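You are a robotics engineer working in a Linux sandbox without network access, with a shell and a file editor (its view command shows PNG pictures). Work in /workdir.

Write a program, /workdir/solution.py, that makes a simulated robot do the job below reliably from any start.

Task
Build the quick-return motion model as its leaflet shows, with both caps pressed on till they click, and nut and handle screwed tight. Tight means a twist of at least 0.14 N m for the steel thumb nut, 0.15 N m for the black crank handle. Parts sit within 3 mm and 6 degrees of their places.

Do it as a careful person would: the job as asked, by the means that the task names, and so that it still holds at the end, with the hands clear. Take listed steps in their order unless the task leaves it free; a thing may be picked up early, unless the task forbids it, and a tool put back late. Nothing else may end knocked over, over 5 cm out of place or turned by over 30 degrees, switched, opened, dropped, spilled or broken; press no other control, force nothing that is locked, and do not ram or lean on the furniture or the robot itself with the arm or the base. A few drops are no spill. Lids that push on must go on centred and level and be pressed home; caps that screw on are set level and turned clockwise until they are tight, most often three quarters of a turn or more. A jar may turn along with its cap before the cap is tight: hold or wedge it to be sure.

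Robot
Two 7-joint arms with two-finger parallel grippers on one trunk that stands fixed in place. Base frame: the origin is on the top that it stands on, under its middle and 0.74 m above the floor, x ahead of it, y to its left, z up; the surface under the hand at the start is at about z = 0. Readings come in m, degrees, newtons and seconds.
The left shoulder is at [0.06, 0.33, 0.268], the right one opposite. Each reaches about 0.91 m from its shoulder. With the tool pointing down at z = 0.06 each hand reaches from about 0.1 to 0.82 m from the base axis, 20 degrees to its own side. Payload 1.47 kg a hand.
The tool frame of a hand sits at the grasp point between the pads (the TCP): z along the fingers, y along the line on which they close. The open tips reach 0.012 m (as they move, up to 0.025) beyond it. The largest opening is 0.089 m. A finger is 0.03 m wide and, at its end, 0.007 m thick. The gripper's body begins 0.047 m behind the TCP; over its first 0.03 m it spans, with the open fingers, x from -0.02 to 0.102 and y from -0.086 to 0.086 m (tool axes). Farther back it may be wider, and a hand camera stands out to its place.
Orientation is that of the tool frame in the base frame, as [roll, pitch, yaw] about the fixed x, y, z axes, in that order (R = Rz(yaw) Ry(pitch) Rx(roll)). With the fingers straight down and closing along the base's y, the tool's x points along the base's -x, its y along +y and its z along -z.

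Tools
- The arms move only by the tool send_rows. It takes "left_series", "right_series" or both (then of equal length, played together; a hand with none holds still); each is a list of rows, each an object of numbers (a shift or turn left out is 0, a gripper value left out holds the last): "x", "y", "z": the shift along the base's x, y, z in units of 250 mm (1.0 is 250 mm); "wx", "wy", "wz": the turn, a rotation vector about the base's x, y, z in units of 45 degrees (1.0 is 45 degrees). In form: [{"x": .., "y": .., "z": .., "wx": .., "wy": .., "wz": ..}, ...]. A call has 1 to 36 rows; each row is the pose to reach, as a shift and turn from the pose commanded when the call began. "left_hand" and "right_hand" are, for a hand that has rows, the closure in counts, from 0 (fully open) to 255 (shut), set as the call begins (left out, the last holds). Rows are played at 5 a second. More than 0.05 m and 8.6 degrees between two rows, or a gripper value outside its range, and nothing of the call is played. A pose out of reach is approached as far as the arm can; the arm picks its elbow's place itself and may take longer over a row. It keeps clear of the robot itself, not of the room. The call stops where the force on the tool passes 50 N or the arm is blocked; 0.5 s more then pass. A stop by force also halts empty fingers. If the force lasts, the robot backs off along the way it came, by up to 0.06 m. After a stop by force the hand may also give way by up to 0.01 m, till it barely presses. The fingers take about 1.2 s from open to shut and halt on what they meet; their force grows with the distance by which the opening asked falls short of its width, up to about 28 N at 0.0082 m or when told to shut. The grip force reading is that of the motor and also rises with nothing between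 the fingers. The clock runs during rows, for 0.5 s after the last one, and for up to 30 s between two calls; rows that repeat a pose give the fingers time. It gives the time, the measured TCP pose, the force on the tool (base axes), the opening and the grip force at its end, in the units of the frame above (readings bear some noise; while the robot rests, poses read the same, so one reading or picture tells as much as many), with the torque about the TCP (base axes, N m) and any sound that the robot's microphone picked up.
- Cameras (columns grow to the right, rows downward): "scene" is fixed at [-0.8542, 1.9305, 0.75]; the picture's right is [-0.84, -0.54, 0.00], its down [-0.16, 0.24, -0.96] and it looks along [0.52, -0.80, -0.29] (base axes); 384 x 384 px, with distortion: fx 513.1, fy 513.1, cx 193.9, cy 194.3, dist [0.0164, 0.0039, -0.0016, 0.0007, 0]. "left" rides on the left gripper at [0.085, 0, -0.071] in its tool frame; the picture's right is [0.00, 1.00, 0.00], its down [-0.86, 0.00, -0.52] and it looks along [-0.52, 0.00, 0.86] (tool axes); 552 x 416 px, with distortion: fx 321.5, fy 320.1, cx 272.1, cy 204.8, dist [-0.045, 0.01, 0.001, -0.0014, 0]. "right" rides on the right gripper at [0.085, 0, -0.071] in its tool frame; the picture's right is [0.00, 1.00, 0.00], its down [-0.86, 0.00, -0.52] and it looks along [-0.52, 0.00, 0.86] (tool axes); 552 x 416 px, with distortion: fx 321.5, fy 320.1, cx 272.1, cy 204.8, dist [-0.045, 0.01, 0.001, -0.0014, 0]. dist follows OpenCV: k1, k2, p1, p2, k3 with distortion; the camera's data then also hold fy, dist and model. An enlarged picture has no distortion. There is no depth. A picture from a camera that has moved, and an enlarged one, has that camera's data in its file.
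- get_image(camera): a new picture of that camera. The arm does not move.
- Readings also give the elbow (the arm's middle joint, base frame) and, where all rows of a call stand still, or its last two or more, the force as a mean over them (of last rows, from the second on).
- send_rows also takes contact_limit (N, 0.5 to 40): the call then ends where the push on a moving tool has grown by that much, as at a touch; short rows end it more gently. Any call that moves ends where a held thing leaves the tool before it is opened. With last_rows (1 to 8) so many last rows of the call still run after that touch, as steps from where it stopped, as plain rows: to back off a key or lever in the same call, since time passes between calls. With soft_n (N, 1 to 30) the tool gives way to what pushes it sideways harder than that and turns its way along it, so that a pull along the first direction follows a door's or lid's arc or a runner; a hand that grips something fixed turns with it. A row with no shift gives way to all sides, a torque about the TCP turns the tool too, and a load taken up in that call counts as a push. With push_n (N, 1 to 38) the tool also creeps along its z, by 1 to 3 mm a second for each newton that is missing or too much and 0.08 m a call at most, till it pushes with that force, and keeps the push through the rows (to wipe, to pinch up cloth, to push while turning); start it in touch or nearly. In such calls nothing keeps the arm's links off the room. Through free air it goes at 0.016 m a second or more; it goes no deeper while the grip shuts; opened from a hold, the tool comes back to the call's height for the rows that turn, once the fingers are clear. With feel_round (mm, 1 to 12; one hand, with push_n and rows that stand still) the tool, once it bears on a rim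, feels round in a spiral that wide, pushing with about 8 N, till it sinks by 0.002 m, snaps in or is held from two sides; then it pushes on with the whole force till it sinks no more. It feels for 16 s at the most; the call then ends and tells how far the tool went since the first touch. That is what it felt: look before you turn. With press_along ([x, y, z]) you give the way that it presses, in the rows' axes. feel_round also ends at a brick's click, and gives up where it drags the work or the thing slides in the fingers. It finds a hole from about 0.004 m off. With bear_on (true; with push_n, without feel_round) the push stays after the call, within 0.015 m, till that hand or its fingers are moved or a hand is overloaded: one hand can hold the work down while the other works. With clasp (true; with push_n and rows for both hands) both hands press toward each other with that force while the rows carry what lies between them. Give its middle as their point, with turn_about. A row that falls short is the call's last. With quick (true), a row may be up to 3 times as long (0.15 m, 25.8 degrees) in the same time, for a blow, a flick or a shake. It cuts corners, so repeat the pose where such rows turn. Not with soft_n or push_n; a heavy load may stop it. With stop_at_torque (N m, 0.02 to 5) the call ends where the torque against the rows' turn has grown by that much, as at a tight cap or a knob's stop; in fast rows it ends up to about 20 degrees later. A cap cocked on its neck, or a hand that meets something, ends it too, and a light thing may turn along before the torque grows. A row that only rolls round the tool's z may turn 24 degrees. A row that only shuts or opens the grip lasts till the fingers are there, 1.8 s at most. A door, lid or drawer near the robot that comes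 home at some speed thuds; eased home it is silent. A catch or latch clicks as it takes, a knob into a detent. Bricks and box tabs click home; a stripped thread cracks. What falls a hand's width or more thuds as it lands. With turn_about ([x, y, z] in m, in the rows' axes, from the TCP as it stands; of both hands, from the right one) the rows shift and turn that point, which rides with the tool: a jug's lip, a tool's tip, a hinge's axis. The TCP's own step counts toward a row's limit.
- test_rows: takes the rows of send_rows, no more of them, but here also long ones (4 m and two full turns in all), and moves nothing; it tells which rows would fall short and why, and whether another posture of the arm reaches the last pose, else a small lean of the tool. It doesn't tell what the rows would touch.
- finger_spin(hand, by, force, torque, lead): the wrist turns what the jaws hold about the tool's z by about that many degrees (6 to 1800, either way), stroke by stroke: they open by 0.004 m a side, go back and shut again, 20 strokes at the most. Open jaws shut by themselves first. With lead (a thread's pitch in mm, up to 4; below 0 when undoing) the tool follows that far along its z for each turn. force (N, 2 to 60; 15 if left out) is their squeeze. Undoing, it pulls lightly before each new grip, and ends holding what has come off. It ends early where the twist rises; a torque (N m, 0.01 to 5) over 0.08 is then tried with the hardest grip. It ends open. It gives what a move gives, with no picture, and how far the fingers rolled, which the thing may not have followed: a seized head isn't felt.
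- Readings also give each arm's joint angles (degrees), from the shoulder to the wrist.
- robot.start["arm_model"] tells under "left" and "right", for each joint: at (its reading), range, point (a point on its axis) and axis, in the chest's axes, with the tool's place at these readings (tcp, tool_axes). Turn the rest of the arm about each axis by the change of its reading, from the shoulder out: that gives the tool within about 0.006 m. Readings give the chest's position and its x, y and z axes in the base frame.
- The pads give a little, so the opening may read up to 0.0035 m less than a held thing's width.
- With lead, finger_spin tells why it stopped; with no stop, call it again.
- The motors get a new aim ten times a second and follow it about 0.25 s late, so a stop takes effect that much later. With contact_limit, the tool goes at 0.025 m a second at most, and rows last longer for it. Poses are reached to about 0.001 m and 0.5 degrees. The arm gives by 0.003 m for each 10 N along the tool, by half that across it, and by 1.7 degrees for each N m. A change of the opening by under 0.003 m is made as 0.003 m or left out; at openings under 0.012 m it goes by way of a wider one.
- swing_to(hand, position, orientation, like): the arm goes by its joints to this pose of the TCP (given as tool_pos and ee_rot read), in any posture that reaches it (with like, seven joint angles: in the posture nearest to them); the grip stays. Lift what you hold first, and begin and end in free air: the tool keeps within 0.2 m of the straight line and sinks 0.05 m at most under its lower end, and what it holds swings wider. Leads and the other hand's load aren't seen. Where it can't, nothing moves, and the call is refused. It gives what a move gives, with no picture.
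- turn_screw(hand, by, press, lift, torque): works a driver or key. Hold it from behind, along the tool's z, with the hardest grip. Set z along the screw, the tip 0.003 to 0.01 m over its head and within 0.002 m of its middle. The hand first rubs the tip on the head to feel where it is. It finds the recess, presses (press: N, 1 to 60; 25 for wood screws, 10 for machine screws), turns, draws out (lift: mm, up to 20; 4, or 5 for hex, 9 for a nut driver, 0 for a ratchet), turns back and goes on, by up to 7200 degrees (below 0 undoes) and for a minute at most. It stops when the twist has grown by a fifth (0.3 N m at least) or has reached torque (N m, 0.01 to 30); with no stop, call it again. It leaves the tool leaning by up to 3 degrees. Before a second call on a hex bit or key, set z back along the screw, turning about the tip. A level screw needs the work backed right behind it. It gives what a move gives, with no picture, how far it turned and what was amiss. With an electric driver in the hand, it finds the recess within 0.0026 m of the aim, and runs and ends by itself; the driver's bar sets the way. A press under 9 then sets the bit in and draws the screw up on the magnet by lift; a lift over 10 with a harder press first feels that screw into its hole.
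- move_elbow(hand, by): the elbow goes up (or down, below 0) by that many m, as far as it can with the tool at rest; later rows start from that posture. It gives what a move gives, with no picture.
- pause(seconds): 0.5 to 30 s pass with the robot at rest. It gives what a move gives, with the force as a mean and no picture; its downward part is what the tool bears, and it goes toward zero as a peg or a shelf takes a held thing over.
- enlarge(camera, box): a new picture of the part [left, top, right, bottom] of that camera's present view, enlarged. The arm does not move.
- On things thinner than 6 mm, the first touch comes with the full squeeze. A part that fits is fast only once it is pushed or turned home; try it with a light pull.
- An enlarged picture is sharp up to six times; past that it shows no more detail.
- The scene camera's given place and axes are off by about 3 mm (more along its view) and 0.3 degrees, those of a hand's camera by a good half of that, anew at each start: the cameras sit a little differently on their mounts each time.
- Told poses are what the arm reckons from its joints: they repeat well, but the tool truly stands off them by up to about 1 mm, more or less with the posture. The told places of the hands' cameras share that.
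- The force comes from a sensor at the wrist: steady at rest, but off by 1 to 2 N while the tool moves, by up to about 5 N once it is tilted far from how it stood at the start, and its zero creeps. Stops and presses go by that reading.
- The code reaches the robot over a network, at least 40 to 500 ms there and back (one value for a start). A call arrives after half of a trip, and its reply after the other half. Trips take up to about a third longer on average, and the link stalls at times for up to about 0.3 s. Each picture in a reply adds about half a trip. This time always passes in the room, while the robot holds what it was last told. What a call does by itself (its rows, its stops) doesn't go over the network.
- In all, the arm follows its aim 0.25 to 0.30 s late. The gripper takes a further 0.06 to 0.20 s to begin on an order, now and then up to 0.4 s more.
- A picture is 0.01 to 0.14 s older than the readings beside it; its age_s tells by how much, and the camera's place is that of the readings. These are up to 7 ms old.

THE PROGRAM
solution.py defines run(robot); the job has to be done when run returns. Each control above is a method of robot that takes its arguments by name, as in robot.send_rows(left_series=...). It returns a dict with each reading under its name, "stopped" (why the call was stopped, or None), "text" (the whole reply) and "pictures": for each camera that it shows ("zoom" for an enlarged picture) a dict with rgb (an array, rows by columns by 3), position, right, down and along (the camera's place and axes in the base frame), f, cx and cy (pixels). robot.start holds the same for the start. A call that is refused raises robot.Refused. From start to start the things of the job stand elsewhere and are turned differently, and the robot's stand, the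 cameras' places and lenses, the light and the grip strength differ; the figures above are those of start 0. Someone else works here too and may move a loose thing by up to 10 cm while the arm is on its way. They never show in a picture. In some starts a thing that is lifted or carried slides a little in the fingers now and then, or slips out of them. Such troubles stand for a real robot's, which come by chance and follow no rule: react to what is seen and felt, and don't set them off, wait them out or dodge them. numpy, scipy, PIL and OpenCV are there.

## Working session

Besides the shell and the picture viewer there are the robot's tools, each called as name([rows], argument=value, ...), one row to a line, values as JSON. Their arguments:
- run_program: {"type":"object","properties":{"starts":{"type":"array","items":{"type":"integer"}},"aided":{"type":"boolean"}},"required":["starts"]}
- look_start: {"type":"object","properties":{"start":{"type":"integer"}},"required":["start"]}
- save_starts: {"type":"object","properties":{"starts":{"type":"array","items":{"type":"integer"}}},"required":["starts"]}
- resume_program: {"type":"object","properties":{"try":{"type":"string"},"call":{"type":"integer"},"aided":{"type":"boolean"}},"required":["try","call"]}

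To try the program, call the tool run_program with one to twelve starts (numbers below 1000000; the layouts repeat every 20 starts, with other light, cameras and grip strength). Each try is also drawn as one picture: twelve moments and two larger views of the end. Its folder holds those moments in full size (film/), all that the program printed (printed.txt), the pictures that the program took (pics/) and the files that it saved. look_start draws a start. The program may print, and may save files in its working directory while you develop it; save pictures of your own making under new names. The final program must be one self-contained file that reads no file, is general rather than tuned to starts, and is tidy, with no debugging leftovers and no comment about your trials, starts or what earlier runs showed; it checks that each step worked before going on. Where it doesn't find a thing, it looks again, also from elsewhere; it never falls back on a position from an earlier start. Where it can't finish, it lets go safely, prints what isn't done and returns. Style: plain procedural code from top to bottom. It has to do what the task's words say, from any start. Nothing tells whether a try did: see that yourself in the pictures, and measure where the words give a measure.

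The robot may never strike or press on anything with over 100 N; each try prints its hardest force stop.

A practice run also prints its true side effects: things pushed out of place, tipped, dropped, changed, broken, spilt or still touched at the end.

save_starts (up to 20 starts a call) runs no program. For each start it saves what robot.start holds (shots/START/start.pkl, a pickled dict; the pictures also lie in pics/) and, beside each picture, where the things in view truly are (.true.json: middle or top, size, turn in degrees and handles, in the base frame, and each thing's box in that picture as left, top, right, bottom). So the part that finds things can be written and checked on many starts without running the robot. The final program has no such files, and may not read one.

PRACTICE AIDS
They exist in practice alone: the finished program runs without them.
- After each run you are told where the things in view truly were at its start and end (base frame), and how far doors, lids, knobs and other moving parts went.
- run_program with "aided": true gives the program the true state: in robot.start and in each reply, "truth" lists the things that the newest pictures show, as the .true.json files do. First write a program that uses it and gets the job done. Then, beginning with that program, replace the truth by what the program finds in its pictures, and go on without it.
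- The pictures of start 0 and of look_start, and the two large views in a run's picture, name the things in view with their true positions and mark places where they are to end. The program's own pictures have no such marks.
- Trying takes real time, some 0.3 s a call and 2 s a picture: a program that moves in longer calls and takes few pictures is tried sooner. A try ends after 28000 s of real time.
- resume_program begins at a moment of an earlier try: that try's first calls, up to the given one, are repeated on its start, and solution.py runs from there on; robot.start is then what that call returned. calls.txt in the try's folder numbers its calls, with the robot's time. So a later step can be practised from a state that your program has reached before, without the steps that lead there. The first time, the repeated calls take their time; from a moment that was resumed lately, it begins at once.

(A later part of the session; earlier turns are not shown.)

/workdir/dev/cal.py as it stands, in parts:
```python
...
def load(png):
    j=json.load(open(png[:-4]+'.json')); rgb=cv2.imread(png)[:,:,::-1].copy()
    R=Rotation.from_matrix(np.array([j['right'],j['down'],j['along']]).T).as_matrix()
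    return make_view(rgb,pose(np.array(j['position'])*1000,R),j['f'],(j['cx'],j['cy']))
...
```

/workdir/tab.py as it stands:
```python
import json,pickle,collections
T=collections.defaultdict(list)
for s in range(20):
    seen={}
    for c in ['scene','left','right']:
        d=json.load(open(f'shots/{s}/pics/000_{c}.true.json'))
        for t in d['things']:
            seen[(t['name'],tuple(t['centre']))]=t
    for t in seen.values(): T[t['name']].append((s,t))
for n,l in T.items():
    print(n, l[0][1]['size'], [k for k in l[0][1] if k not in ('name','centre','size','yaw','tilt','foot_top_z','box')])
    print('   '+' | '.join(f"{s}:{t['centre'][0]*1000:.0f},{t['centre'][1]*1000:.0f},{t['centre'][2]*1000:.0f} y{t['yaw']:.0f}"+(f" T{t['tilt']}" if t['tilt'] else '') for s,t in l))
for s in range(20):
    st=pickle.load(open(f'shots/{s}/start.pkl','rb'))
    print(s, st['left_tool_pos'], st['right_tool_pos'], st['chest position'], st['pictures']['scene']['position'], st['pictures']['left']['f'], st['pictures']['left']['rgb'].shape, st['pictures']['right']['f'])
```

```bash
cd /workdir; cat src/40_arm.py; cat src/60_grasp.py
```

```text
# ---------------------------------------------------------------- the arms and the room

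OPEN, APART = 88.9, 24.0
LENS = np.array([85.0, 0.0, -70.5])
SIGHT = unit([-0.517, 0.0, 0.856])
MOUNT = pose(LENS, np.c_[Y, np.cross(SIGHT, Y), SIGHT])
MAST = np.array([[(-110, -50, -9), (50, 50, 52)], [(-110, -38, 52), (38, 38, 91)], [(-110, -22, 91), (69, 22, 105)],
                 [(-220, -25, 105), (12, 25, 900)]], float)
MAST_BAR = np.array(list(itertools.product((17, 30, 43, 56, 69), range(-22, 23, 11), (91, 105))), float)
CORNERS = np.array(list(itertools.product((False, True), repeat=3)))


class Slip(Exception):
    """A part has left the fingers unasked."""


def pointing_down(yaw, lean=0.0):
    """Tool axes with the camera on the side given by yaw; a positive lean turns the camera's view downward."""
    return turn(Z, yaw) @ turn(Y, -lean) @ np.diag([1.0, -1.0, -1.0])


def finger_tip(width):
    """How far the finger tips reach beyond the tool point at this opening."""
    return np.sqrt(55.0 ** 2 - (width / 2 - 9) ** 2) - 29.5


@functools.cache
def hand_boxes(width):
    """The hand as boxes (low corner, high corner) in the tool's frame; the first two are the pads."""
    tip, gap = finger_tip(width), width / 2
    finger = [[(-15.5, gap, tip - 40), (15.5, gap + 7, tip)],
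              [(-8, gap + 7, tip - 42), (8, gap + 14, tip - 9)],
              [(-14, gap, tip - 55), (14, gap + 22, tip - 39)],
              [(-7, 30, -88), (7, 54 + 0.38 * width, tip - 52)]]
    boxes = [np.sort(np.array(box, float) * (1, side, 1), axis=0) for box in finger for side in (1, -1)]
    return np.array(boxes + [[(-25, -52, -80), (25, 52, -46)], [(-38, -52, -175), (38, 52, -80)],
                             [(-56, -17, -119), (-28, 17, -81)], [(76, -13, -99), (112, 13, -63)],
                             [(30, -6, -124), (80, 6, -86)]])


def box_corners(boxes):
    return np.where(CORNERS, boxes[..., 1:, :], boxes[..., :1, :])


def box_gaps(boxes, points):
    """The distance from each point to the nearest box; negative inside one."""
    beyond = np.maximum(boxes[:, None, 0] - points, points - boxes[:, None, 1])
    return (np.linalg.norm(np.maximum(beyond, 0), axis=2) + np.minimum(beyond.max(2), 0)).min(0)


def new_hand(name, start):
    chain, chest = start["arm_model"][name], np.array(start["chest position"]) * 1000
    return Record(name=name, zero=np.array(chain["at"]), limits=np.array(chain["range"]), axes=unit(chain["axis"]),
                  points=np.array(chain["point"]) * 1000 + chest, outward=1 if name == "left" else -1,
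                  home=pose(np.array(chain["tcp"]) * 1000 + chest,
                            Rotation.from_matrix(np.transpose(chain["tool_axes"])).as_matrix()),
                  focal=start["pictures"][name]["f"],
                  centre=(start["pictures"][name]["cx"], start["pictures"][name]["cy"]), load=None, tint=np.ones(3),
                  mount=MOUNT, calibration=0.0, bearing=False, shunned=[], fumbles=0)


def other_hand(cell, hand):
    return cell.hands[hand is cell.hands[0]]


def release(hand):
    """Counts the held part as left where it is."""
    if hand.load is not None:
        hand.load.pose, hand.load = hand.tool @ hand.in_hand, None


def take_readings(cell, reply):
    for hand in cell.hands:
        hand.tool = pose(np.array(reply[hand.name + "_tool_pos"]) * 1000,
                         Rotation.from_euler("xyz", reply[hand.name + "_ee_rot"], degrees=True).as_matrix())
        hand.joints = np.array(reply[hand.name + "_joint angles"])
        hand.width = reply[hand.name + "_gripper_width"] * 1000
        hand.force = np.array(reply[hand.name + "_contact_force"])
    cell.heard += str(reply.get("heard", ""))
    for hand in cell.hands:
        if hand.load is not None and abs(hand.width - hand.squeezed) > 4:
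            thing = hand.load
            release(hand)
            raise Slip(thing)
    return reply


def arm_chain(hand, joints):
    """The tool's pose, and a point on and the direction of each joint's axis."""
    links = np.tile(np.eye(4), (7, 1, 1))
    links[:, :3, :3] = turn(hand.axes, joints - hand.zero)
    links[:, :3, 3] = hand.points - np.einsum("kij,kj->ki", links[:, :3, :3], hand.points)
    links = np.array(list(itertools.accumulate(links, np.matmul)))
    return (links[-1] @ hand.home, np.einsum("kij,kj->ki", links[:, :3, :3], hand.points) + links[:, :3, 3],
            np.einsum("kij,kj->ki", links[:, :3, :3], hand.axes))


def rough_posture(hand, goal, twist=0.0, over=False):
    """A first guess at the joint angles, with the upper arm twisted as given and the wrist turned over or not."""
    bearing = -hand.outward * heading(place(goal, (0, 0, -247)) - hand.points[0])
    roll = bearing + hand.outward * heading(goal[:3, 0] - goal[:3, 2] * goal[2, 0])
    return np.array([bearing - 0.8 * twist, 0, twist, *((160, 150, -30, roll + 180) if over else (110, 0, 70, roll))])


def posture(hand, goal, near, slack=6.0):
    """Joint angles near the given ones that reach the goal, slack within their limits, or None."""
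    joints, moving = np.array(near, float), [0, 1, 3, 4, 5, 6]
    for _ in range(16):
        tool, points, axes = arm_chain(hand, joints)
        miss = np.append(goal[:3, 3] - tool[:3, 3], 300 * cv2.Rodrigues(goal[:3, :3] @ tool[:3, :3].T)[0])
        if np.linalg.norm(miss) < 0.3:
            joints = (joints + 180) % 360 - 180
            room = np.minimum(joints - hand.limits[:, 0], hand.limits[:, 1] - joints)
            return joints if room.min() > slack else None
        effect = np.vstack([np.einsum("kij,kj->ik", cross_matrix(axes), tool[:3, 3] - points), 300 * axes.T])[:, moving]
        step = np.degrees(np.linalg.solve(effect.T @ effect + 60 * np.eye(6), effect.T @ miss))
        joints[moving] += step / max(1, np.abs(step).max() / 25)
    return None


def arm_balls(hand, joints):
    """Centres and radii of balls that fill the arm from the shoulder to the gripper, and the tool's pose."""
    tool, points, _ = arm_chain(hand, joints)
    spine = np.array([points[1], points[2], points[3], points[4], points[6], place(tool, (0, 0, -110))])
    centres, index, _ = spread(spine[:-1], spine[1:], 40)
    return centres, np.array([85.0, 80.0, 80.0, 60.0, 52.0])[index], tool


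def hand_points(hand, tool, width):
    """Corners of the hand and points of what it holds."""
    points = box_corners(hand_boxes(round(width))).reshape(-1, 3)
    if hand.load is not None:
        points = np.vstack([points, place(hand.in_hand, hand.load.kind.cloud[::25])])
    return place(tool, points)


def room_gap(cell, hand, joints, width):
    """How far the arm stays from the table, the things on it, the walls, the shelf, the mast and the robot itself."""
    centres, radii, tool = arm_balls(hand, joints)
    extras = hand_points(hand, tool, width)
    points, sizes = np.vstack([centres, extras]), np.r_[radii, np.zeros(len(extras))]
    walls = np.array([[(735, -2e3, -9), (2e3, 2e3, 2e3)], [(-2e3, -2e3, -9), (2e3, cell.wall, 2e3)],
                      [(490, -2e3, 640), (2e3, 2e3, 2e3)]])
    leaflet = np.array([[(0, -cell.leaflet_reach, 0), (150, cell.leaflet_reach, 300)]])
    gaps = np.min([box_gaps(walls, points), box_gaps(MAST, place(inverse(cell.mast), points)),
                   box_gaps(leaflet, place(inverse(cell.leaflet @ pose(axes=turn(Y, LEAFLET_LEAN))), points)),
                   np.linalg.norm(points - other_hand(cell, hand).points[0], axis=1) - 112], axis=0)
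    feet = np.array([arm.points[0] * (1, 1, 0) + (0, 0, z) for arm in cell.hands for z in range(20, 280, 40)])
    own = np.linalg.norm(points[len(centres) - 4:, None] - feet, axis=2).min(1) - 52 - sizes[len(centres) - 4:]
    shoulder = np.linalg.norm(centres[-4:] - hand.points[0], axis=1) - 160
    bar = box_gaps(hand_boxes(round(width)), place(inverse(tool) @ cell.mast, MAST_BAR))
    low = centres[:, 2] - radii < 75
    things = [(box_gaps(thing.kind.model.bounds[None], place(inverse(thing.pose), centres[low])) - radii[low]).min()
              for thing in (standing(cell) if low.any() else ())]
    return min((gaps - sizes).min(), own.min(), shoulder.min(), bar.min(), (centres[:, 2] - radii).min() - 20, *things)


def arms_gap(hand, joints, other, other_joints):
    """How far the two arms beyond their shoulders, and what they hold, stay from each other."""
    balls = []
    for arm, angles in ((hand, joints), (other, other_joints)):
        centres, radii, tool = arm_balls(arm, angles)
        extras = hand_points(arm, tool, arm.width)[::3]
        balls.append((np.vstack([centres[3:], extras]), np.r_[np.minimum(radii[3:], 60), np.full(len(extras), 12.0)]))
    (mine, my_radii), (theirs, their_radii) = balls
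    return (np.linalg.norm(mine[:, None] - theirs, axis=2) - my_radii[:, None] - their_radii).min()


def is_close(hand, goal):
    return bool(np.linalg.norm((goal - hand.tool)[:3, 3]) < 160 and turn_size(goal[:3, :3] @ hand.tool[:3, :3].T) < 25)


def reach(cell, hand, goal, width, margin=6.0, spare=0.0, stops=()):
    """Joint angles for the goal that keep the margin from the room and let the wrist turn by spare, or None.

    The same posture has to serve at the stops nearby: rows of (tool pose, opening).
    Where the work is cramped against the arm's own base, the wrist may turn over.
    """
    def has_room(joints, opening, apart=APART / 2 + 2):
        return (joints is not None and room_gap(cell, hand, joints, opening) > margin
                and not (other.bearing and arms_gap(hand, joints, other, other.joints) < apart))

    other, span = other_hand(cell, hand), np.linalg.norm(place(goal, (0, 0, -247)) - hand.points[0])
    if span > 720:
        return None
    wrists = (False, True) if cell.cramped and (span < 260 or hand.joints[5] < 0) else (False,)
    guesses = [rough_posture(hand, goal, twist, over) for over in wrists for twist in (0, 35, -35, 70, -70)]
    for guess in [hand.joints] * is_close(hand, goal) + guesses:
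        joints = posture(hand, goal, guess)
        if joints is None or abs(joints[6]) > 171 - spare \
                or any(np.abs(joints - bad).max() < 8 for bad in hand.shunned):
            continue
        if has_room(joints, width, APART) \
                and all(has_room(posture(hand, stop, joints), opening) for stop, opening in stops):
            return joints
    return None


def rows_along(poses, origin):
    """Poses as rows of send_rows: shifts and turns from the origin."""
    rows = []
    for frame in poses:
        shift = (frame[:3, 3] - origin[:3, 3]) / 250
        rotation = Rotation.from_matrix(frame[:3, :3] @ origin[:3, :3].T).as_rotvec(degrees=True) / 45
        rows.append(dict(zip(("x", "y", "z", "wx", "wy", "wz"), map(float, np.r_[shift, rotation]))))
    return rows


def between(first, last, share):
    rotation = Rotation.from_matrix(last[:3, :3] @ first[:3, :3].T).as_rotvec()
    return pose(first[:3, 3] + share * (last[:3, 3] - first[:3, 3]),
                Rotation.from_rotvec(share * rotation).as_matrix() @ first[:3, :3])


def move(cell, hand, goal, step=30.0, width=None, rest=0, **options):
    """Moves the tool in a straight line, step mm a row; the fingers go to the width as it starts."""
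    origin = hand.tool
    count = max(np.linalg.norm(goal[:3, 3] - origin[:3, 3]) / step,
                turn_size(goal[:3, :3] @ origin[:3, :3].T) / min(step, 7))
    count = int(np.clip(np.ceil(count), 1, 36 - rest))
    rows = rows_along([between(origin, goal, (i + 1) / count) for i in range(count)] + [goal] * rest, origin)
    if width is not None:
        options[hand.name + "_hand"] = int(np.clip(round(255 * (1 - width / OPEN)), 0, 255))
    return take_readings(cell, cell.robot.send_rows(**{hand.name + "_series": rows}, **options))


def set_fingers(cell, hand, width):
    return move(cell, hand, hand.tool, width=width)


def swing(cell, hand, goal, joints):
    angles = Rotation.from_matrix(goal[:3, :3]).as_euler("xyz", degrees=True)
    return take_readings(cell, cell.robot.swing_to(hand=hand.name, position=(goal[:3, 3] / 1000).tolist(),
                                                   orientation=angles.tolist(), like=joints.tolist()))


# ---------------------------------------------------------------- choosing grasps

HOVER, SPARE = 45.0, 20.0
BACK = pose((0, 0, -HOVER))
OPENINGS = ((18, 3.0, 0.0), (11, 1.5, 0.5), (7, 0.3, 1.3))


def tilt_of(frame):
    """How far a thing leans from upright."""
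    return angle_between(frame[:3, 2], Z)


def lean_of(tool):
    """How far the tool leans from pointing down."""
    return 180 - tilt_of(tool)


def grasps_of(kind):
    """Ways to hold such a thing: the tool's poses in its frame, the widths between the pads and the costs."""
    if kind.grasps is None:
        sideways = (0,) if kind in (NUT, HANDLE) else (0, -5, 5, -9, 9)
        offsets = np.array(list(itertools.product(sideways, [0], (-2.5, -1, 0.5, 1.5, 2.5, 3.5, 4.5, 6, 8, 11, 14))))
        frames, widths, costs = [], [], []
        for face, side, pitch in itertools.product(kind.grips, (0, 180), range(0, 360, 15)):
            axes = pointing_down(side, pitch)
            spots = (face.spots @ axes)[None] + offsets[:, None] * (1, 1, -1)
            cover = (ramp(np.abs(spots[..., 0]), 15.7, 13.7) * ramp(spots[..., 2], -0.7, -2.7)).mean(1)
            for offset, share in zip(offsets[cover > 0.25], cover[cover > 0.25]):
                frames.append(face.frame @ pose(axes @ (-offset[0], 0, offset[2] - finger_tip(face.width)), axes))
                widths.append(face.width)
                costs.append(face.cost + 2 * (1 - share) + abs(offset[0]) / 15 + abs(offset[2] - 7) / 30)
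        kind.grasps = np.array(frames), np.array(widths), np.array(costs)
    return kind.grasps


def bearing_pose(cell, angle, height):
    """The pose of a hand whose shut fingers stand so high over the slotted arm, beside its pivot."""
    arm = next(thing for thing in cell.things if thing.kind is ARM)
    return pose(place(arm.pose, (24, 0, 8 + finger_tip(0) + height)), pointing_down(heading(arm.pose[:3, 0]) + angle))


def bearing_postures(cell, hand):
    """The joint angles with which the hand can bear on the slotted arm, by the angle that it makes with the arm."""
    postures = {angle: reach(cell, hand, bearing_pose(cell, angle, 0), 0,
                             stops=[(bearing_pose(cell, angle, HOVER), OPEN)])
                for angle in range(0, 360, 45)}
    return {angle: joints for angle, joints in postures.items() if joints is not None}


def steadying(hand, joints, width, helper, postures):
    """The angle of the helper's bearing posture that leaves most room for the hand's posture and above it, or None.

    Before the part is gripped, more room is asked for.
    """
    above = posture(hand, shifted(arm_chain(hand, joints)[0], HOVER * Z), joints, slack=0)
    holding = altered(hand, width=width)
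    gaps = {angle: min(arms_gap(holding, joints, helper, bearing), arms_gap(holding, above, helper, bearing) + 10)
            for angle, bearing in postures.items() if above is not None}
    return max((angle for angle in gaps if gaps[angle] > APART + (9 if hand.load is None else 4)), default=None,
               key=lambda angle: min(gaps[angle], 90) - abs(postures[angle][6]) / 10)


def from_feet(cell, point):
    """The level offset of the point from the nearest of the robot's three feet."""
    return min(((point - foot) * (1, 1, 0) for foot in [np.zeros(3)] + [hand.points[0] for hand in cell.hands]),
               key=np.linalg.norm)


def reach_checker(cell):
    """A test of whether a hand can work at a pose, which doesn't try poses close to one that it has turned down."""
    refused, bearings = set(), functools.cache(lambda helper: bearing_postures(cell, helper))

    def can_reach(hand, tool, width, seat=None):
        helped, helper = seat is not None and seat.hold_down, other_hand(cell, hand)
        grain = 4 if helped or np.linalg.norm(from_feet(cell, tool[:3, 3])) < 200 else 25
        key = (hand.name, seat is None, *np.round(tool[:3, 3] / grain), *np.round(tool[:3, :2].ravel() * 8))
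        if key not in refused:
            stops = [(shifted(tool, HOVER * Z), width), (tool @ BACK, OPEN if seat is None else width)]
            joints = reach(cell, hand, tool, width, 7, 0 if seat is None else SPARE, stops)
            if joints is None or (helped and not helper.bearing
                                  and steadying(hand, joints, width, helper, bearings(helper)) is None):
                refused.add(key)
        return key not in refused

    return can_reach


def wrist_cost(hand, tool):
    """How awkward the tool's direction is for the arm."""
    outward = unit((tool[:3, 3] - hand.points[0]) * (1, 1, 0))
    far = np.linalg.norm(place(tool, (0, 0, -247)) - hand.points[0])
    return angle_between(tool[:3, 0] * (1, 1, 0), outward) / 250 + lean_of(tool) / 40 + max(far - 480, 0) / 300


def seating(hand, kind, in_hand, width, seat, around, can_reach):
    """The best way to bring a part that is held like this to its seat, or None; a tight fit of the hand costs more.

    It tells how the part is turned (alike) and how far above the seat the fingers have to let go (short).
    """
    def has_room(tool, rise, margin):
        return hand_gap(around, shifted(tool, rise * Z), width + seat.release, margin) > 0.7

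    tools, best = [seat.pose @ alike @ inverse(in_hand) for alike in kind.alike], None
    for cost, number in sorted((wrist_cost(hand, tool), i)
                               for i, tool in enumerate(tools) if lean_of(tool) < seat.lean):
        if best is not None and best.cost < cost + 0.2:
            break
        short = bisect.bisect(range(seat.short + 1), False, key=lambda rise: has_room(tools[number], rise, 0.3))
        if short <= seat.short:
            cost += 0.2 * short + (not has_room(tools[number], short + 2, 1.5))
            if (best is None or cost < best.cost) and can_reach(hand, tools[number], width + seat.release, seat):
                best = Record(cost=cost, alike=kind.alike[number], short=short)
    return best


def clutter_map(cell, things):
    """A tree of the points, seen from above, that are taken by the things and the leaflet."""
    leaflet = place(cell.leaflet, np.linspace(-1, 1, 80)[:, None] * cell.leaflet_reach * Y)
    return cKDTree(np.vstack([surroundings(things).points, leaflet])[:, :2])


def free_spot(cell, thing):
    """The point near the motion board that has the most room for the thing, away from where it was put in vain."""
    others = [other for other in standing(cell) if other is not thing]
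    points = np.array(list(itertools.product(range(230, 461, 10), cell.middle + np.arange(-430, 431, 10), [0])), float)
    points[:, 2] = floor_under(others, points)
    off_feet = [np.linalg.norm(from_feet(cell, point)) - 110 for point in points]
    room = np.minimum(clutter_map(cell, others).query(points[:, :2])[0], off_feet) - (thing.kind.model.radius - 15)
    merit = np.minimum(room, 60) + 5 * np.minimum(room - 20, 0)
    merit -= np.abs(points[:, 1] - cell.middle) / 25 + np.abs(points[:, 0] - 370) / 15
    merit -= sum(40 * (np.linalg.norm(points - spot, axis=1) < 150) for spot in cell.spots[:-1])
    spans = np.array([np.linalg.norm((points - hand.points[0])[:, :2], axis=1) for hand in cell.hands])
    return points[np.argmax(merit - 1000 * ((points[:, 2] > TRAY_TOP) | (spans.max(0) > 720) | (spans.min(0) < 250)))]


def laying(hand, kind, in_hand, width, tilt, spot, around, can_reach):
    """The best way to put a part that is held like this down on the spot so that it comes to rest at the tilt.

    An arrow that is held on edge is let go with the hand rolled so far that it falls onto its bottom face.
    """
    outward, ways = unit((spot - hand.points[0]) * (1, 1, 0)), []
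    topple = kind in ARROWS and tilt == 0 and abs(in_hand[1, 2]) > 0.5
    for lean, roll in itertools.product(range(-45, 66, 5), (-45, 45) if topple else (0,)):
        axes = turn(X, roll) @ pointing_down(0, lean)
        off = abs(angle_between(axes @ in_hand[:3, 2], Z) - tilt - abs(roll))
        if off < 26:
            tool = pose(-axes @ place(in_hand, kind.model.centre), axes)
            part = place(tool @ in_hand, kind.cloud)[:, 2].min()
            fingers = place(tool, box_corners(hand_boxes(round(width + 12 * topple))))[..., 2].min()
            fingers += 1.6 * abs(np.sin(np.radians(2 * lean)))
            fall = max(0.0, part - fingers + 1)
            for yaw in heading(outward) + np.arange(-150, 151, 30) if fall < 6 + 4 * topple else ():
                turned = pose(spot + Z * (fall - part), turn(Z, yaw)) @ tool
                awkward = angle_between((turned @ in_hand)[:3, 2], -outward) / 120 if tilt else 0
                drop = fall + topple * max(-part - 17, 0)
                ways.append(Record(cost=off / 20 + drop / 3 + awkward + wrist_cost(hand, turned), tool=turned))
    return next((way for way in sorted(ways, key=lambda way: way.cost)[:25]
                 if hand_gap(around, shifted(way.tool, 4 * Z), width + 12, 2) > 1.5
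                 and can_reach(hand, way.tool, width + 12)),
                None)


def offering(hand, kind, in_hand, width, can_reach):
    """The best way to hold a part out by one end, upright, for the other hand, with room to draw back; or None."""
    if place(in_hand, kind.model.centre)[0] > -35:
        return None
    for x in (420, 380):
        tools = [pose((x, 0, 200), turn(Z, yaw)) @ alike @ inverse(in_hand) for yaw in range(-40, 41, 20)
                 for alike in kind.alike]
        costs = [angle_between(tool[:3, 2], unit(tool[:3, 3] - hand.points[0]) - hand.outward * Y) / 60
                 for tool in tools]
        for number in np.argsort(costs)[:6]:
            if can_reach(hand, tools[number], width) and can_reach(hand, tools[number] @ BACK, OPEN):
                return Record(cost=costs[number], tool=tools[number])
    return None


def opening_for(thing, frame, width, around, tier):
    """Whether the hand can come in and close on the thing with the opening and the margin of the tier."""
    extra, margin, _ = OPENINGS[tier]
    own, tool = place(inverse(frame), thing.kind.cloud), thing.pose @ frame
    return (hand_gap(around, tool, width) > 1.2
            and all(hand_gap(around, tool @ pose((0, 0, -back)), width + extra, margin) > 1.2 for back in (0, 15, 35))
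            and box_gaps(hand_boxes(round(width + 2)), own).min() > 0.2)


def choose_grasp(cell, thing, usable, purpose, can_reach):
    """The cheapest grasp among the usable ones; purpose(hand, in_hand, width) gives what comes of it, or None."""
    frames, widths, costs = grasps_of(thing.kind)
    tools = thing.pose @ frames
    numbers = np.flatnonzero(usable & (tools[:, 2, 2] < -0.35) & (np.abs(tools[:, 2, 1]) < 0.72))
    around = surroundings([other for other in standing(cell) if other is not thing], middle_of(thing))
    options = sorted((costs[i] + wrist_cost(hand, tools[i]) + 0.5 * hand.fumbles, i, side) for i in numbers
                     for side, hand in enumerate(cell.hands)
                     if hand.load is None and not hand.bearing
                     and np.linalg.norm(tools[i, :3, 3] - hand.points[0]) < 820)
    best, least, sequels = None, 0.0, {}
    for cost, i, side in options:
        if best is not None and cost + least > best.cost - 0.1:
            break
        hand, in_hand = cell.hands[side], inverse(frames[i])
        key = (side, *np.round(in_hand[:3, 0 if thing.kind.spins else 2:].ravel(), 2))
        if sequels.get(key, True) is None or not opening_for(thing, frames[i], widths[i], around, len(OPENINGS) - 1):
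            continue
        extra, _, penalty = next(OPENINGS[tier] for tier in range(len(OPENINGS))
                                 if opening_for(thing, frames[i], widths[i], around, tier))
        if (best is None or cost + penalty + least < best.cost) and can_reach(hand, tools[i], widths[i] + extra):
            sequel = sequels[key] = sequels.get(key) or purpose(hand, in_hand, widths[i])
            if sequel is not None and (best is None or cost + penalty + sequel.cost < best.cost):
                least = 0.5 * sequel.cost
                best = Record(cost=cost + penalty + sequel.cost, hand=hand, frame=frames[i], width=widths[i],
                              opening=widths[i] + extra)
    return best


def next_rest(kind, frame):
    """The tilt at which to put a part down that can't go to its seat as it lies."""
    tilt = min(tilt_of(frame), 180 - tilt_of(frame)) if kind.flips else tilt_of(frame)
    return 90 if tilt > 125 or (kind is PIN and tilt > 45) else 0


def plan_pick(cell, thing, seat):
    """A grasp that lets the part go to its seat, or be put down in a better way, or be handed over, or be taken to
    where there is more room."""
    def laid_at(tilt):
        return lambda hand, *held: laying(hand, kind, *held, tilt, spot, at_spot, can_reach)

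    kind, can_reach = thing.kind, reach_checker(cell)
    others = [other for other in standing(cell) if other is not thing]
    (frames, _, costs), spot, better = grasps_of(kind), free_spot(cell, thing), next_rest(kind, thing.pose)
    pitch = np.degrees(np.arccos(np.clip(np.abs(frames[:, 2, 2]) if kind.flips else -frames[:, 2, 2], -1, 1)))
    by_faces = np.abs(frames[:, 2, 1]) > 0.5
    at_seat, at_spot = surroundings(others, seat.pose[:3, 3]), surroundings(others, spot)
    astray = np.linalg.norm([spot, *cell.spots] - middle_of(thing), axis=1).min() > 60
    direct = (pitch < seat.lean) & (costs < MAKESHIFT)
    for usable, purpose in ((direct, lambda hand, *held: seating(hand, kind, *held, seat, at_seat, can_reach)),
                            ((~by_faces | (kind in ARROWS)) & (np.abs(pitch - better) < 91), laid_at(better)),
                            (by_faces, lambda hand, *held: offering(hand, kind, *held, can_reach)),
                            (astray, laid_at(90 * round(tilt_of(thing.pose) / 90)))):
        plan = choose_grasp(cell, thing, usable, purpose, can_reach)
        if plan is not None:
            return plan
    return None
```

```bash
cd /workdir; python3 - <<'E'
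import glob,json
run='075_start216'
fs=sorted(glob.glob(f'runs/{run}/pics/*_zoom.json'),key=lambda f:int(f.split('/')[-1].split('_')[0]))
calls=[int(l.split()[0]) for l in open(f'runs/{run}/calls.txt') if l.split()[3]=='enlarge']
for c,f in zip(calls,fs):
    if 478<=c<=503:
        d=json.load(open(f)); print(c,f.split('/')[-1],[round(v,3) for v in d['position']],[round(v,2) for v in d['along']])
E
ls runs/075_start216/pics | awk -F_ '{print $2}' | sort | uniq -c; ls runs/075_start216/film
```

```text
478 525_zoom.json [0.41, -0.214, 0.186] [-0.5, -0.12, -0.86]
480 527_zoom.json [0.41, 0.195, 0.223] [-0.16, 0.07, -0.98]
482 529_zoom.json [0.513, 0.156, 0.187] [-0.62, 0.24, -0.74]
485 532_zoom.json [0.448, 0.27, 0.151] [-0.26, -0.44, -0.86]
493 540_zoom.json [0.447, 0.271, 0.186] [-0.26, -0.44, -0.86]
498 546_zoom.json [0.406, -0.343, 0.224] [-0.15, 0.09, -0.98]
500 548_zoom.json [0.518, -0.343, 0.188] [-0.67, 0.02, -0.74]
502 550_zoom.json [0.429, -0.339, 0.42] [0.0, 0.0, -1.0]
503 551_zoom.json [0.43, -0.339, 0.42] [0.0, 0.0, -1.0]
      1 left.json
      1 left.png
      1 right.json
      1 right.png
      1 scene.json
      1 scene.png
    561 zoom.json
    561 zoom.png
00_0s.png
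01_42s.png
02_126s.png
03_187s.png
04_258s.png
05_397s.png
06_550s.png
07_846s.png
08_997s.png
09_1173s.png
10_1444s.png
11_1637s.png
```

```bash
cd /workdir; python3 - <<'E'
import glob,json,cv2,numpy as np
run='075_start216'
fs=sorted(glob.glob(f'runs/{run}/pics/*_zoom.json'),key=lambda f:int(f.split('/')[-1].split('_')[0]))
calls=[int(l.split()[0]) for l in open(f'runs/{run}/calls.txt') if l.split()[3]=='enlarge']
P=np.array([0.541,-0.73,0.007]); ims=[]
for c,f in zip(calls,fs):
    d=json.load(open(f)); q=P-np.array(d['position']); z=q@d['along']
    u=d['f']*(q@d['right'])/z+d['cx']; v=d['f']*(q@d['down'])/z+d['cy']
    if z>0 and 0<u<552 and 0<v<416 and c>495:
        print(c,round(u),round(v),d['position'])
        im=cv2.imread(f.replace('.json','.png'))[:416]; cv2.circle(im,(int(u),int(v)),30,(0,0,255),1); cv2.putText(im,str(c),(3,16),0,0.55,(0,255,255),2); ims.append(im)
cv2.imwrite('v/a.png',np.hstack(ims[:3]))
E
cat dev/t_log.py; cat dev/conf.py; cat dev/build.sh; python3 tab.py | head -30 | cut -c1-200
```

```text
529 531 239 [0.38, -0.4876, 0.4201]
613 380 268 [0.5, -0.5073, 0.42]
693 535 237 [0.3805, -0.4858, 0.4193]
777 380 271 [0.5002, -0.5069, 0.4202]
857 532 240 [0.3803, -0.4867, 0.4198]
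939 383 264 [0.5001, -0.5072, 0.4197]

# ---- dev only
import pickle,time,sys,os,traceback
np.set_printoptions(precision=1,suppress=True,linewidth=200)
DEV=Record(n=0,calls=0,truth={},cell=None,t=0.0,pics=0,stop=None,depth=0,only=None,at=None)
TN={'motion board':BOARD,'parts board':TRAY,'blue crank wheel':WHEEL,'orange timing pin':PIN,'yellow slotted arm':ARM,'brass slide block':BLOCK,'guide rail':RAIL,'green ram':RAM,'black link':LINK,'curved red arrow':CURVED_ARROW,'double red arrow':DOUBLE_ARROW,'white push cap':CAP,'steel thumb nut':NUT,'black crank handle':HANDLE}
KINDS={k.name:k for k in list(TN.values())+[REST,HOLDER]}
LOG=open('log.txt','w',buffering=1)
def say(*a): print('%4d %4.0f'%(DEV.calls,DEV.t),*a,file=LOG)
class Spy:
    def __init__(s,r): s.r=r; s.start=r.start; s.Refused=r.Refused
    def __getattr__(s,n):
        f=getattr(s.r,n)
        def g(**k):
            try: r=f(**k)
            except s.Refused as e: say('   REFUSED',n,str(e)[:200]); raise
            for h in ('left','right') if n in ('send_rows','finger_spin') and hasattr(DEV,'last') else ():
                a,b=np.array(DEV.last.get(h+'_joint angles',r[h+'_joint angles'])),np.array(r[h+'_joint angles'])
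                if abs(a[2]-b[2])>12: say('   ELBOW',h,sys._getframe(2).f_code.co_name,sys._getframe(3).f_code.co_name,a,b)
            DEV.calls+=1; DEV.t=r.get('time',DEV.t); DEV.last=r; DEV.cpu=time.process_time()
            if 'truth' in r:
                ts=r['truth']; DEV.truth=ts['things'] if isinstance(ts,dict) else ts
            extra={x:r[x] for x in r if x.split('_')[0] not in ('left','right','chest') and 'joints allow' not in x and x not in ('time','text','pictures','truth','stopped','chest position','chest axes','head pan, tilt')}
            hp=(extra.get('hardest press of base, trunk or arm so far'),extra.get('stops so far'))
            if getattr(DEV,'hp',(None,None))==hp: extra.pop('hardest press of base, trunk or arm so far',0); extra.pop('stops so far',0)
            DEV.hp=hp
            if (r.get('stopped') or extra or n=='finger_spin' or 'push_n' in k) and n!='enlarge':
                h=k.get('hand') or ('left' if 'left_series' in k else 'right')
                say('   .',n,{x:v for x,v in k.items() if 'series' not in x and x not in ('like','position','orientation','press_along','soft_n','bear_on')},'|',(r.get('stopped') or '').replace('the force on the tool changed by as much as was asked','TOUCH').split('; the commanded')[0].replace('stopped in ','')[:160],{x:str(v)[:200] for x,v in extra.items() if not x.startswith('stopped')},'at',np.array(r[h+'_tool_pos'])*1000,'F',r[h+'_contact_force'],'M',r[h+'_moment'],'w %.1f'%(r[h+'_gripper_width']*1000),'rot',r[h+'_ee_rot'],r[h+'_joint angles'] if any('leant' in x for x in r) else '')
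                if n=='finger_spin': say('     ',[l for l in r['text'].split('\n') if not l.startswith(('left_','right_','chest','time','head'))])
            return r
        return g
def true_err(kind,frame):
    p=place(frame,kind.model.centre); tr=[t for t in DEV.truth if TN.get(t['name']) is kind]
    if not tr: return 'tilt %.0f'%tilt_of(frame)
    t=min(tr,key=lambda t:np.linalg.norm(np.array(t['centre'])*1000-p))
    return 'err %s tilt %.0f/%s'%(p-np.array(t['centre'])*1000,tilt_of(frame),t.get('tilt'))
def snap(name,views,items,others=()):
    ims=[]
    for v in views:
        k=min(1.5,620/v.rgb.shape[1]); im=cv2.resize(np.clip(v.rgb[:,:,::-1].astype(np.float32)*(0.75+0.25*v.free[...,None]),0,255).astype(np.uint8),None,fx=k,fy=k,interpolation=cv2.INTER_AREA)
        for m,T in items:
            i,o=edges_in_view(m,T,v,others,3000); px=(project(v,place(T,m.edge[i]))[0]+.5)*k-.5
            for p,q in zip(px,o): cv2.circle(im,(int(p[0]*16),int(p[1]*16)),11,(0,0,255) if q else (0,255,0),-1,cv2.LINE_AA,4)
        ims.append(im)
    if ims:
        H=max(i.shape[0] for i in ims); cv2.imwrite('s%04d_%s.jpg'%(DEV.calls,name.replace(' ','_')),np.hstack([cv2.copyMakeBorder(i,0,H-i.shape[0],0,4,0) for i in ims]))
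def keep(name,views,**k):
    pickle.dump(dict(views=[dict(jpg=cv2.imencode('.png',np.clip(v.rgb.astype(np.float32)*0.7,0,255).astype(np.uint8))[1],camera=v.camera,focal=v.focal,centre=v.centre,free=cv2.imencode('.png',v.free)[1],distance=v.distance) for v in views],truth=DEV.truth,**k),open('k%04d_%s.pkl'%(DEV.calls,name.replace(' ','_')),'wb'))
def state_of(cell): return [(t.kind.name,None if t.pose is None else t.pose.copy(),t.placed) for t in cell.things]
def wrap(name):
    def deco(w):
        f=globals()[name]; globals()[name]=lambda *a,**k:w(f,*a,**k)
    return deco
@wrap('photograph')
def _(f,*a):
    v=f(*a); DEV.views=getattr(DEV,'views',[])[-1:]+[v]; return v
@wrap('support')
def _(f,*a):
    DEV.fit=f(*a); return DEV.fit
@wrap('take_stock')
def _(f,cell):
    t=time.process_time(); r=f(cell); say('stock',r,'cpu %.0f'%(time.process_time()-t),'board',cell.board.pose[:3,3],'%.1f'%heading(cell.board.pose[:3,0]),'leaf',cell.leaflet[:2,3],[h.mount[:3,3]-LENS for h in cell.hands])
    return r
@wrap('find_leaflet')
def _(f,views,*a):
    keep('survey',views); return f(views,*a)
@wrap('inspect')
def _(f,cell,thing):
    t=time.process_time(); st=state_of(cell); r=f(cell,thing); fit=support(thing.kind.model,thing.pose,DEV.views)
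    say(' inspect',thing.kind.name,r,middle_of(thing),'s%.2f'%fit.score,true_err(thing.kind,thing.pose),'cpu %.1f'%(time.process_time()-t))
    snap('insp_'+thing.kind.name,DEV.views,[(thing.kind.model,thing.pose)]); keep('insp_'+thing.kind.name,DEV.views,state=st,index=cell.things.index(thing),pose=thing.pose); return r
@wrap('plan_pick')
def _(f,cell,thing,seat):
    t=time.process_time(); p=f(cell,thing,seat)
    say(' plan',None if p is None else '%s cost %.2f open +%d pitch %.0f lean %.0f yaw %.0f at %s'%(p.hand.name,p.cost,p.opening-p.width,lean_of(p.frame),lean_of(thing.pose@p.frame),heading((thing.pose@p.frame)[:3,0]),place(p.frame,(0,0,finger_tip(p.width)))),'cpu %.1f'%(time.process_time()-t)); return p
@wrap('grip')
def _(f,cell,thing,plan):
    r=f(cell,thing,plan); say(' grip',r,'w %.1f/%.1f'%(plan.hand.width,plan.width)); return r
@wrap('measure_load')
def _(f,cell,hand):
    old=getattr(hand,'in_hand',None); t=time.process_time(); r=f(cell,hand)
    if True:
        k=hand.load.kind; v=DEV.views[-1]
        say('  load e%.2f'%support(k.model,hand.in_hand,[v]).edges,'d',(place(hand.in_hand,k.model.centre)-place(old,k.model.centre)).round(2).tolist(),Rotation.from_matrix(hand.in_hand[:3,:3]@old[:3,:3].T).as_rotvec(degrees=True),true_err(k,hand.tool@hand.in_hand),'cpu %.1f'%(time.process_time()-t))
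        snap('load_'+k.name,[v],[(k.model,hand.in_hand)]); keep('load_'+k.name,[v],kind=k.name,old=old,pose=hand.in_hand,width=hand.width,tool=hand.tool)
    else: say('  LOST')
    return r
@wrap('refit_assembly')
def _(f,cell,bases,views):
    old={t:t.pose for t in [cell.board]+bases}; t0=time.process_time(); st=state_of(cell); r=f(cell,bases,views); pl=[(t.kind.model,t.pose) for t in cell.things if t.placed]
    say('  seat',r,*['%s e%.2f d%s'%(t.kind.name[-5:],support(t.kind.model,t.pose,views,[o for o in pl if o[1] is not t.pose]).edges,middle_of(t)-place(old[t],t.kind.model.centre)) for t in old],'cpu %.1f'%(time.process_time()-t0))
    snap('seat',views,[(t.kind.model,t.pose) for t in old],pl); keep('seat',views,state=st,bases=[cell.things.index(b) for b in bases]); return r
@wrap('advance')
def _(f,cell,hand,*a):
    r=f(cell,hand,*a); say('  advance left %.1f'%r,'F',hand.force,'off',(hand.tool[:2,3]-a[0][:2,3]).round(2).tolist()); return r
@wrap('travel')
def _(f,cell,hand,goal,*a):
    n=len(hand.shunned); r=f(cell,hand,goal,*a)
    if not r and len(hand.shunned)>n: say('  TRAVEL FAILED',hand.name,hand.tool[:3,3],'->',goal[:3,3],'lean %.0f yaw %.0f'%(lean_of(goal),heading(goal[:3,0])))
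    return r
@wrap('check_seated')
def _(f,cell,hand,thing,seat):
    r=f(cell,hand,thing,seat); say(' seated',r,'e%.2f'%DEV.fit.edges,'d',middle_of(thing)-place(seat.pose,thing.kind.model.centre),'truth vs seat',true_err(thing.kind,seat.pose))
    snap('seated_'+thing.kind.name,DEV.views,[(thing.kind.model,thing.pose)]); keep('seated_'+thing.kind.name,DEV.views,state=state_of(cell),index=cell.things.index(thing),seat=seat.pose); return r
@wrap('put_down')
def _(f,cell,hand):
    r=f(cell,hand); say(' put_down',r,hand.tool[:3,3],'lean %.0f'%lean_of(hand.tool)); return r
@wrap('slide_on')
def _(f,cell,hand,seat,tool):
    r=f(cell,hand,seat,tool); say('  slide_on',r,'short',seat.short,'height %.1f'%(hand.tool[2,3]-tool[2,3]-seat.short),'goal z %.1f'%tool[2,3],true_err(hand.load.kind,seat.pose)); return r
def checkpoint(cell,name):
    pickle.dump(dict(things=state_of(cell),cell={k:v for k,v in vars(cell).items() if k not in ('robot','hands','things','board','latest')},hands=[{k:v for k,v in vars(h).items() if k!='load'} for h in cell.hands],calls=DEV.calls),open(name,'wb'))
def restore(cell,name):
    d=pickle.load(open(name,'rb')); vars(cell).update(d['cell']); DEV.calls=DEV.at or d['calls']
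    cell.things=[Record(kind=KINDS[n],pose=p,placed=q) for n,p,q in d['things']]; cell.board=[t for t in cell.things if t.kind is BOARD][0]
    for h,v in zip(cell.hands,d['hands']): vars(h).update(v)
@wrap('fit_part')
def _(f,cell,kind,number):
    if len(placed(cell,kind))>number: return True
    if DEV.only is not None and kind not in DEV.only: return DEV.stop is None
    checkpoint(cell,'c%04d.pkl'%DEV.calls); say('STEP',kind.name,number); r=f(cell,kind,number)
    if not r: say('FAILED',kind.name)
    return r and kind is not DEV.stop
if os.path.exists('/workdir/dev/conf.py'): exec(open('/workdir/dev/conf.py').read())
@wrap('run')
def _(f,robot):
    robot=Spy(robot); t=time.time()
    if getattr(DEV,'resume',None):
        st=robot.start; robot.start=dict(pickle.load(open('/workdir/shots/0/start.pkl','rb')),**{k:v for k,v in st.items() if k!='pictures'})
        globals()['take_stock']=lambda cell:(restore(cell,DEV.resume),take_readings(cell,st),True)[-1]
    try: f(robot)
    except Exception: say(traceback.format_exc()); print('CRASH')
    say('END real %.0f cpu %.0f rss %d'%(time.time()-t,time.process_time(),__import__('resource').getrusage(0).ru_maxrss/1000))
@wrap('adjust')
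def _(f,cell,hand,goal):
    r=f(cell,hand,goal); say('  adjust',r,'res',(hand.tool[:3,3]-goal[:3,3]).round(2).tolist(),'%.2f'%turn_size(hand.tool[:3,:3]@goal[:3,:3].T)); return r
@wrap('press_on')
def _(f,cell,hand,seat):
    r=f(cell,hand,seat); say('  press_on',r,'height %.1f'%(hand.tool[2,3]-finger_tip(0)-seat.pose[2,3]-13)); return r
@wrap('steady_arm')
def _(f,cell,hand,seat):
    r=f(cell,hand,seat); hand=other_hand(cell,hand); say('  steady',r,hand.name,'height %.1f'%(hand.tool[2,3]-finger_tip(0)-placed(cell,ARM)[0].pose[2,3]-8),hand.force); return r
@wrap('true_pose')
def _(f,cell,thing,frame,views):
    r=f(cell,thing,frame,views); say('  true_pose e%.2f'%r[1],'d',place(r[0],thing.kind.model.centre)-place(frame,thing.kind.model.centre),Rotation.from_matrix(r[0][:3,:3]@frame[:3,:3].T).as_rotvec(degrees=True),true_err(thing.kind,r[0]),'arm',[t.get('tilt') for t in DEV.truth if 'slotted' in t['name']]); return r
@wrap('screw_on')
def _(f,cell,hand,*a):
    z=hand.tool[2,3]; r=f(cell,hand,*a); say('  screw_on',r,'sank %.1f'%(z-hand.tool[2,3])); return r
for nm in ('clear_after_slip','hand_over','shove','uncover','find_board_again','locate','set_in'):
    @wrap(nm)
    def _(f,*a,nm=nm):
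        r=f(*a)
        if nm not in ('locate','set_in') or not r: say(' '+nm.upper(),r)
        return r
@wrap('cut_up')
def _(f,hand,goal,joints):
    r=f(hand,goal,joints)
    if len(r)>1: say('   CUT',len(r),hand.name,hand.joints,joints,hand.tool[:3,3],goal[:3,3])
    return r
@wrap('swing')
def _(f,cell,hand,goal,joints):
    a,p,t0,cpu=hand.joints,hand.tool[:3,3],DEV.t,min(30,time.process_time()-getattr(DEV,'cpu',0)); r=f(cell,hand,goal,joints)
    res=DEV.t-t0-cpu-0.86-0.0194*np.abs(hand.joints-a).max()
    print(DEV.calls,hand.name,'%.2f %.2f'%(res,cpu),a,joints,hand.joints,p,goal[:3,3],file=SW); return r
SW=open('swings.txt','w',buffering=1)
#!/bin/bash
cd /workdir; cat src/*.py "$@" > solution.py; python3 -m py_compile solution.py && wc -l solution.py
motion board [0.316, 0.212, 0.056] []
   0:297,51,28 y-91 | 1:281,54,28 y-87 | 2:263,-13,28 y-178 | 3:292,62,28 y171 | 4:323,-36,28 y-88 | 5:271,-44,28 y-89 | 6:326,-194,28 y-94 | 7:322,-41,28 y-173 | 8:254,-35,28 y-178 | 9:311,-190,28 y-
blue crank wheel [0.088, 0.088, 0.038] []
   0:306,329,27 y-14 | 1:206,369,27 y-8 | 2:264,263,27 y-90 | 3:247,284,27 y-176 | 4:190,212,26 y-122 T10 | 5:282,282,27 y-91 | 6:185,75,26 y-57 T9 | 7:187,228,27 y158 | 8:291,273,27 y97 | 9:191,96,27
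orange timing pin [0.016, 0.016, 0.035] []
   0:239,410,26 y116 | 1:359,287,26 y-138 | 2:296,418,26 y128 | 3:324,248,26 y38 | 4:414,269,26 y-156 | 5:513,258,26 y-29 | 6:525,114,18 y64 | 7:454,215,26 y-177 | 8:278,196,26 y25 | 9:404,33,26 y38 |
yellow slotted arm [0.225, 0.035, 0.023] []
   0:410,437,25 y11 T21 | 1:457,437,20 y-28 | 2:363,408,20 y86 | 3:278,448,25 y-146 T21 | 4:317,374,26 y36 T6 | 5:269,392,25 y13 T21 | 6:491,215,23 y-16 T7 | 7:240,428,20 y-1 | 8:356,363,30 y0 | 9:380
brass slide block [0.02, 0.02, 0.01] []
   0:298,510,10 y171 T38 | 1:290,290,13 y-7 | 2:273,182,5 y-178 | 3:343,401,13 y75 | 4:458,178,13 y-11 | 5:194,253,11 y-42 T33 | 6:296,137,13 y161 | 7:403,172,13 y-77 | 8:459,415,9 y-155 T34 | 9:406,-
guide rail [0.012, 0.128, 0.014] []
   0:331,-186,15 y-112 | 0:459,-256,15 y125 | 1:343,-209,15 y11 | 1:487,-375,6 y-93 T90 | 2:256,-270,15 y-97 | 2:397,-187,15 y61 | 3:282,-153,15 y-102 | 3:424,-373,15 y-65 | 4:488,-456,15 y-6 | 4:266,
green ram [0.026, 0.044, 0.044] []
   0:216,-174,30 y-95 | 1:474,-255,30 y-89 | 2:373,-398,30 y44 | 3:263,-273,30 y166 | 4:297,-238,30 y-21 | 5:437,-481,30 y-71 | 6:226,-501,30 y-170 | 8:472,-475,30 y32 | 9:298,-629,30 y136 | 10:204,-4
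black link [0.093, 0.018, 0.006] []
   0:227,-348,21 y-7 | 1:225,-346,21 y-4 | 2:256,-382,21 y5 | 3:230,-324,21 y-12 | 4:253,-434,21 y-2 | 5:235,-437,21 y-1 | 6:266,-626,21 y-4 | 7:271,-433,21 y0 | 8:251,-432,21 y-1 | 9:271,-583,21 y0 |
curved red arrow [0.094, 0.033, 0.012] []
   0:427,-394,14 y91 | 1:257,-189,14 y-135 | 2:417,-279,14 y33 | 3:443,-238,14 y-176 | 4:379,-351,14 y100 | 5:208,-269,14 y-153 | 6:470,-541,14 y92 | 7:413,-355,14 y-128 | 8:438,-272,14 y-133 | 9:408,
double red arrow [0.028, 0.108, 0.012] []
   0:334,-340,14 y-43 | 1:345,-363,14 y-173 | 2:475,-396,14 y-150 | 3:260,-392,12 y-106 T22 | 4:305,-496,12 y-108 T16 | 5:491,-351,12 y-148 T12 | 6:187,-627,13 y176 T33 | 7:519,-454,13 y-12 T22 | 8:36
white push cap [0.016, 0.016, 0.013] []
   0:422,230,8 y-5 T86 | 0:319,569,7 y-173 | 1:226,234,7 y-50 T180 | 1:478,393,15 y177 | 2:332,470,8 y2 T90 | 2:478,198,15 y-150 | 3:438,514,10 y-150 T38 | 3:409,343,15 y-107 | 4:495,168,15 y-124 | 4:
steel thumb nut [0.022, 0.022, 0.013] []
   0:454,275,15 y52 | 1:428,360,15 y112 | 2:226,356,15 y-150 | 3:524,307,10 y76 T42 | 4:347,228,15 y163 | 5:375,277,15 y91 | 6:394,82,15 y-173 | 7:399,333,15 y-64 | 8:236,162,15 y-43 | 9:383,69,15 y15
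black crank handle [0.026, 0.026, 0.022] []
   0:434,329,19 y-110 | 1:333,384,19 y106 | 2:476,406,19 y-73 | 3:528,459,15 y109 T22 | 4:467,352,19 y-49 | 5:467,359,19 y-98 | 6:352,2,19 y14 | 7:474,346,19 y-71 | 8:453,278,19 y-33 | 9:515,151,19 y1
parts board [0.26, 0.32, 0.027] []
   0:340,372,14 y-91 | 2:356,325,14 y-90 | 5:321,-360,9 y-91 | 6:356,125,14 y-90 | 7:356,-355,9 y-90 | 8:356,275,14 y-90 | 9:356,125,14 y-90 | 10:356,175,14 y-90 | 14:356,275,14 y-90 | 15:349,273,14 y
motion model leaflet [0.42, 0.193, 0.265] []
   1:624,40,133 y-90 | 3:626,60,133 y-90 | 4:630,-38,133 y-90 | 7:622,19,133 y-93 | 11:610,-136,133 y-85 | 12:629,204,133 y-90 | 13:626,-40,133 y-90 | 15:626,-90,133 y-90 | 16:626,-90,133 y-90 | 17:62Exception ignored on flushing sys.stdout:
BrokenPipeError: [Errno 32] Broken pipe
```

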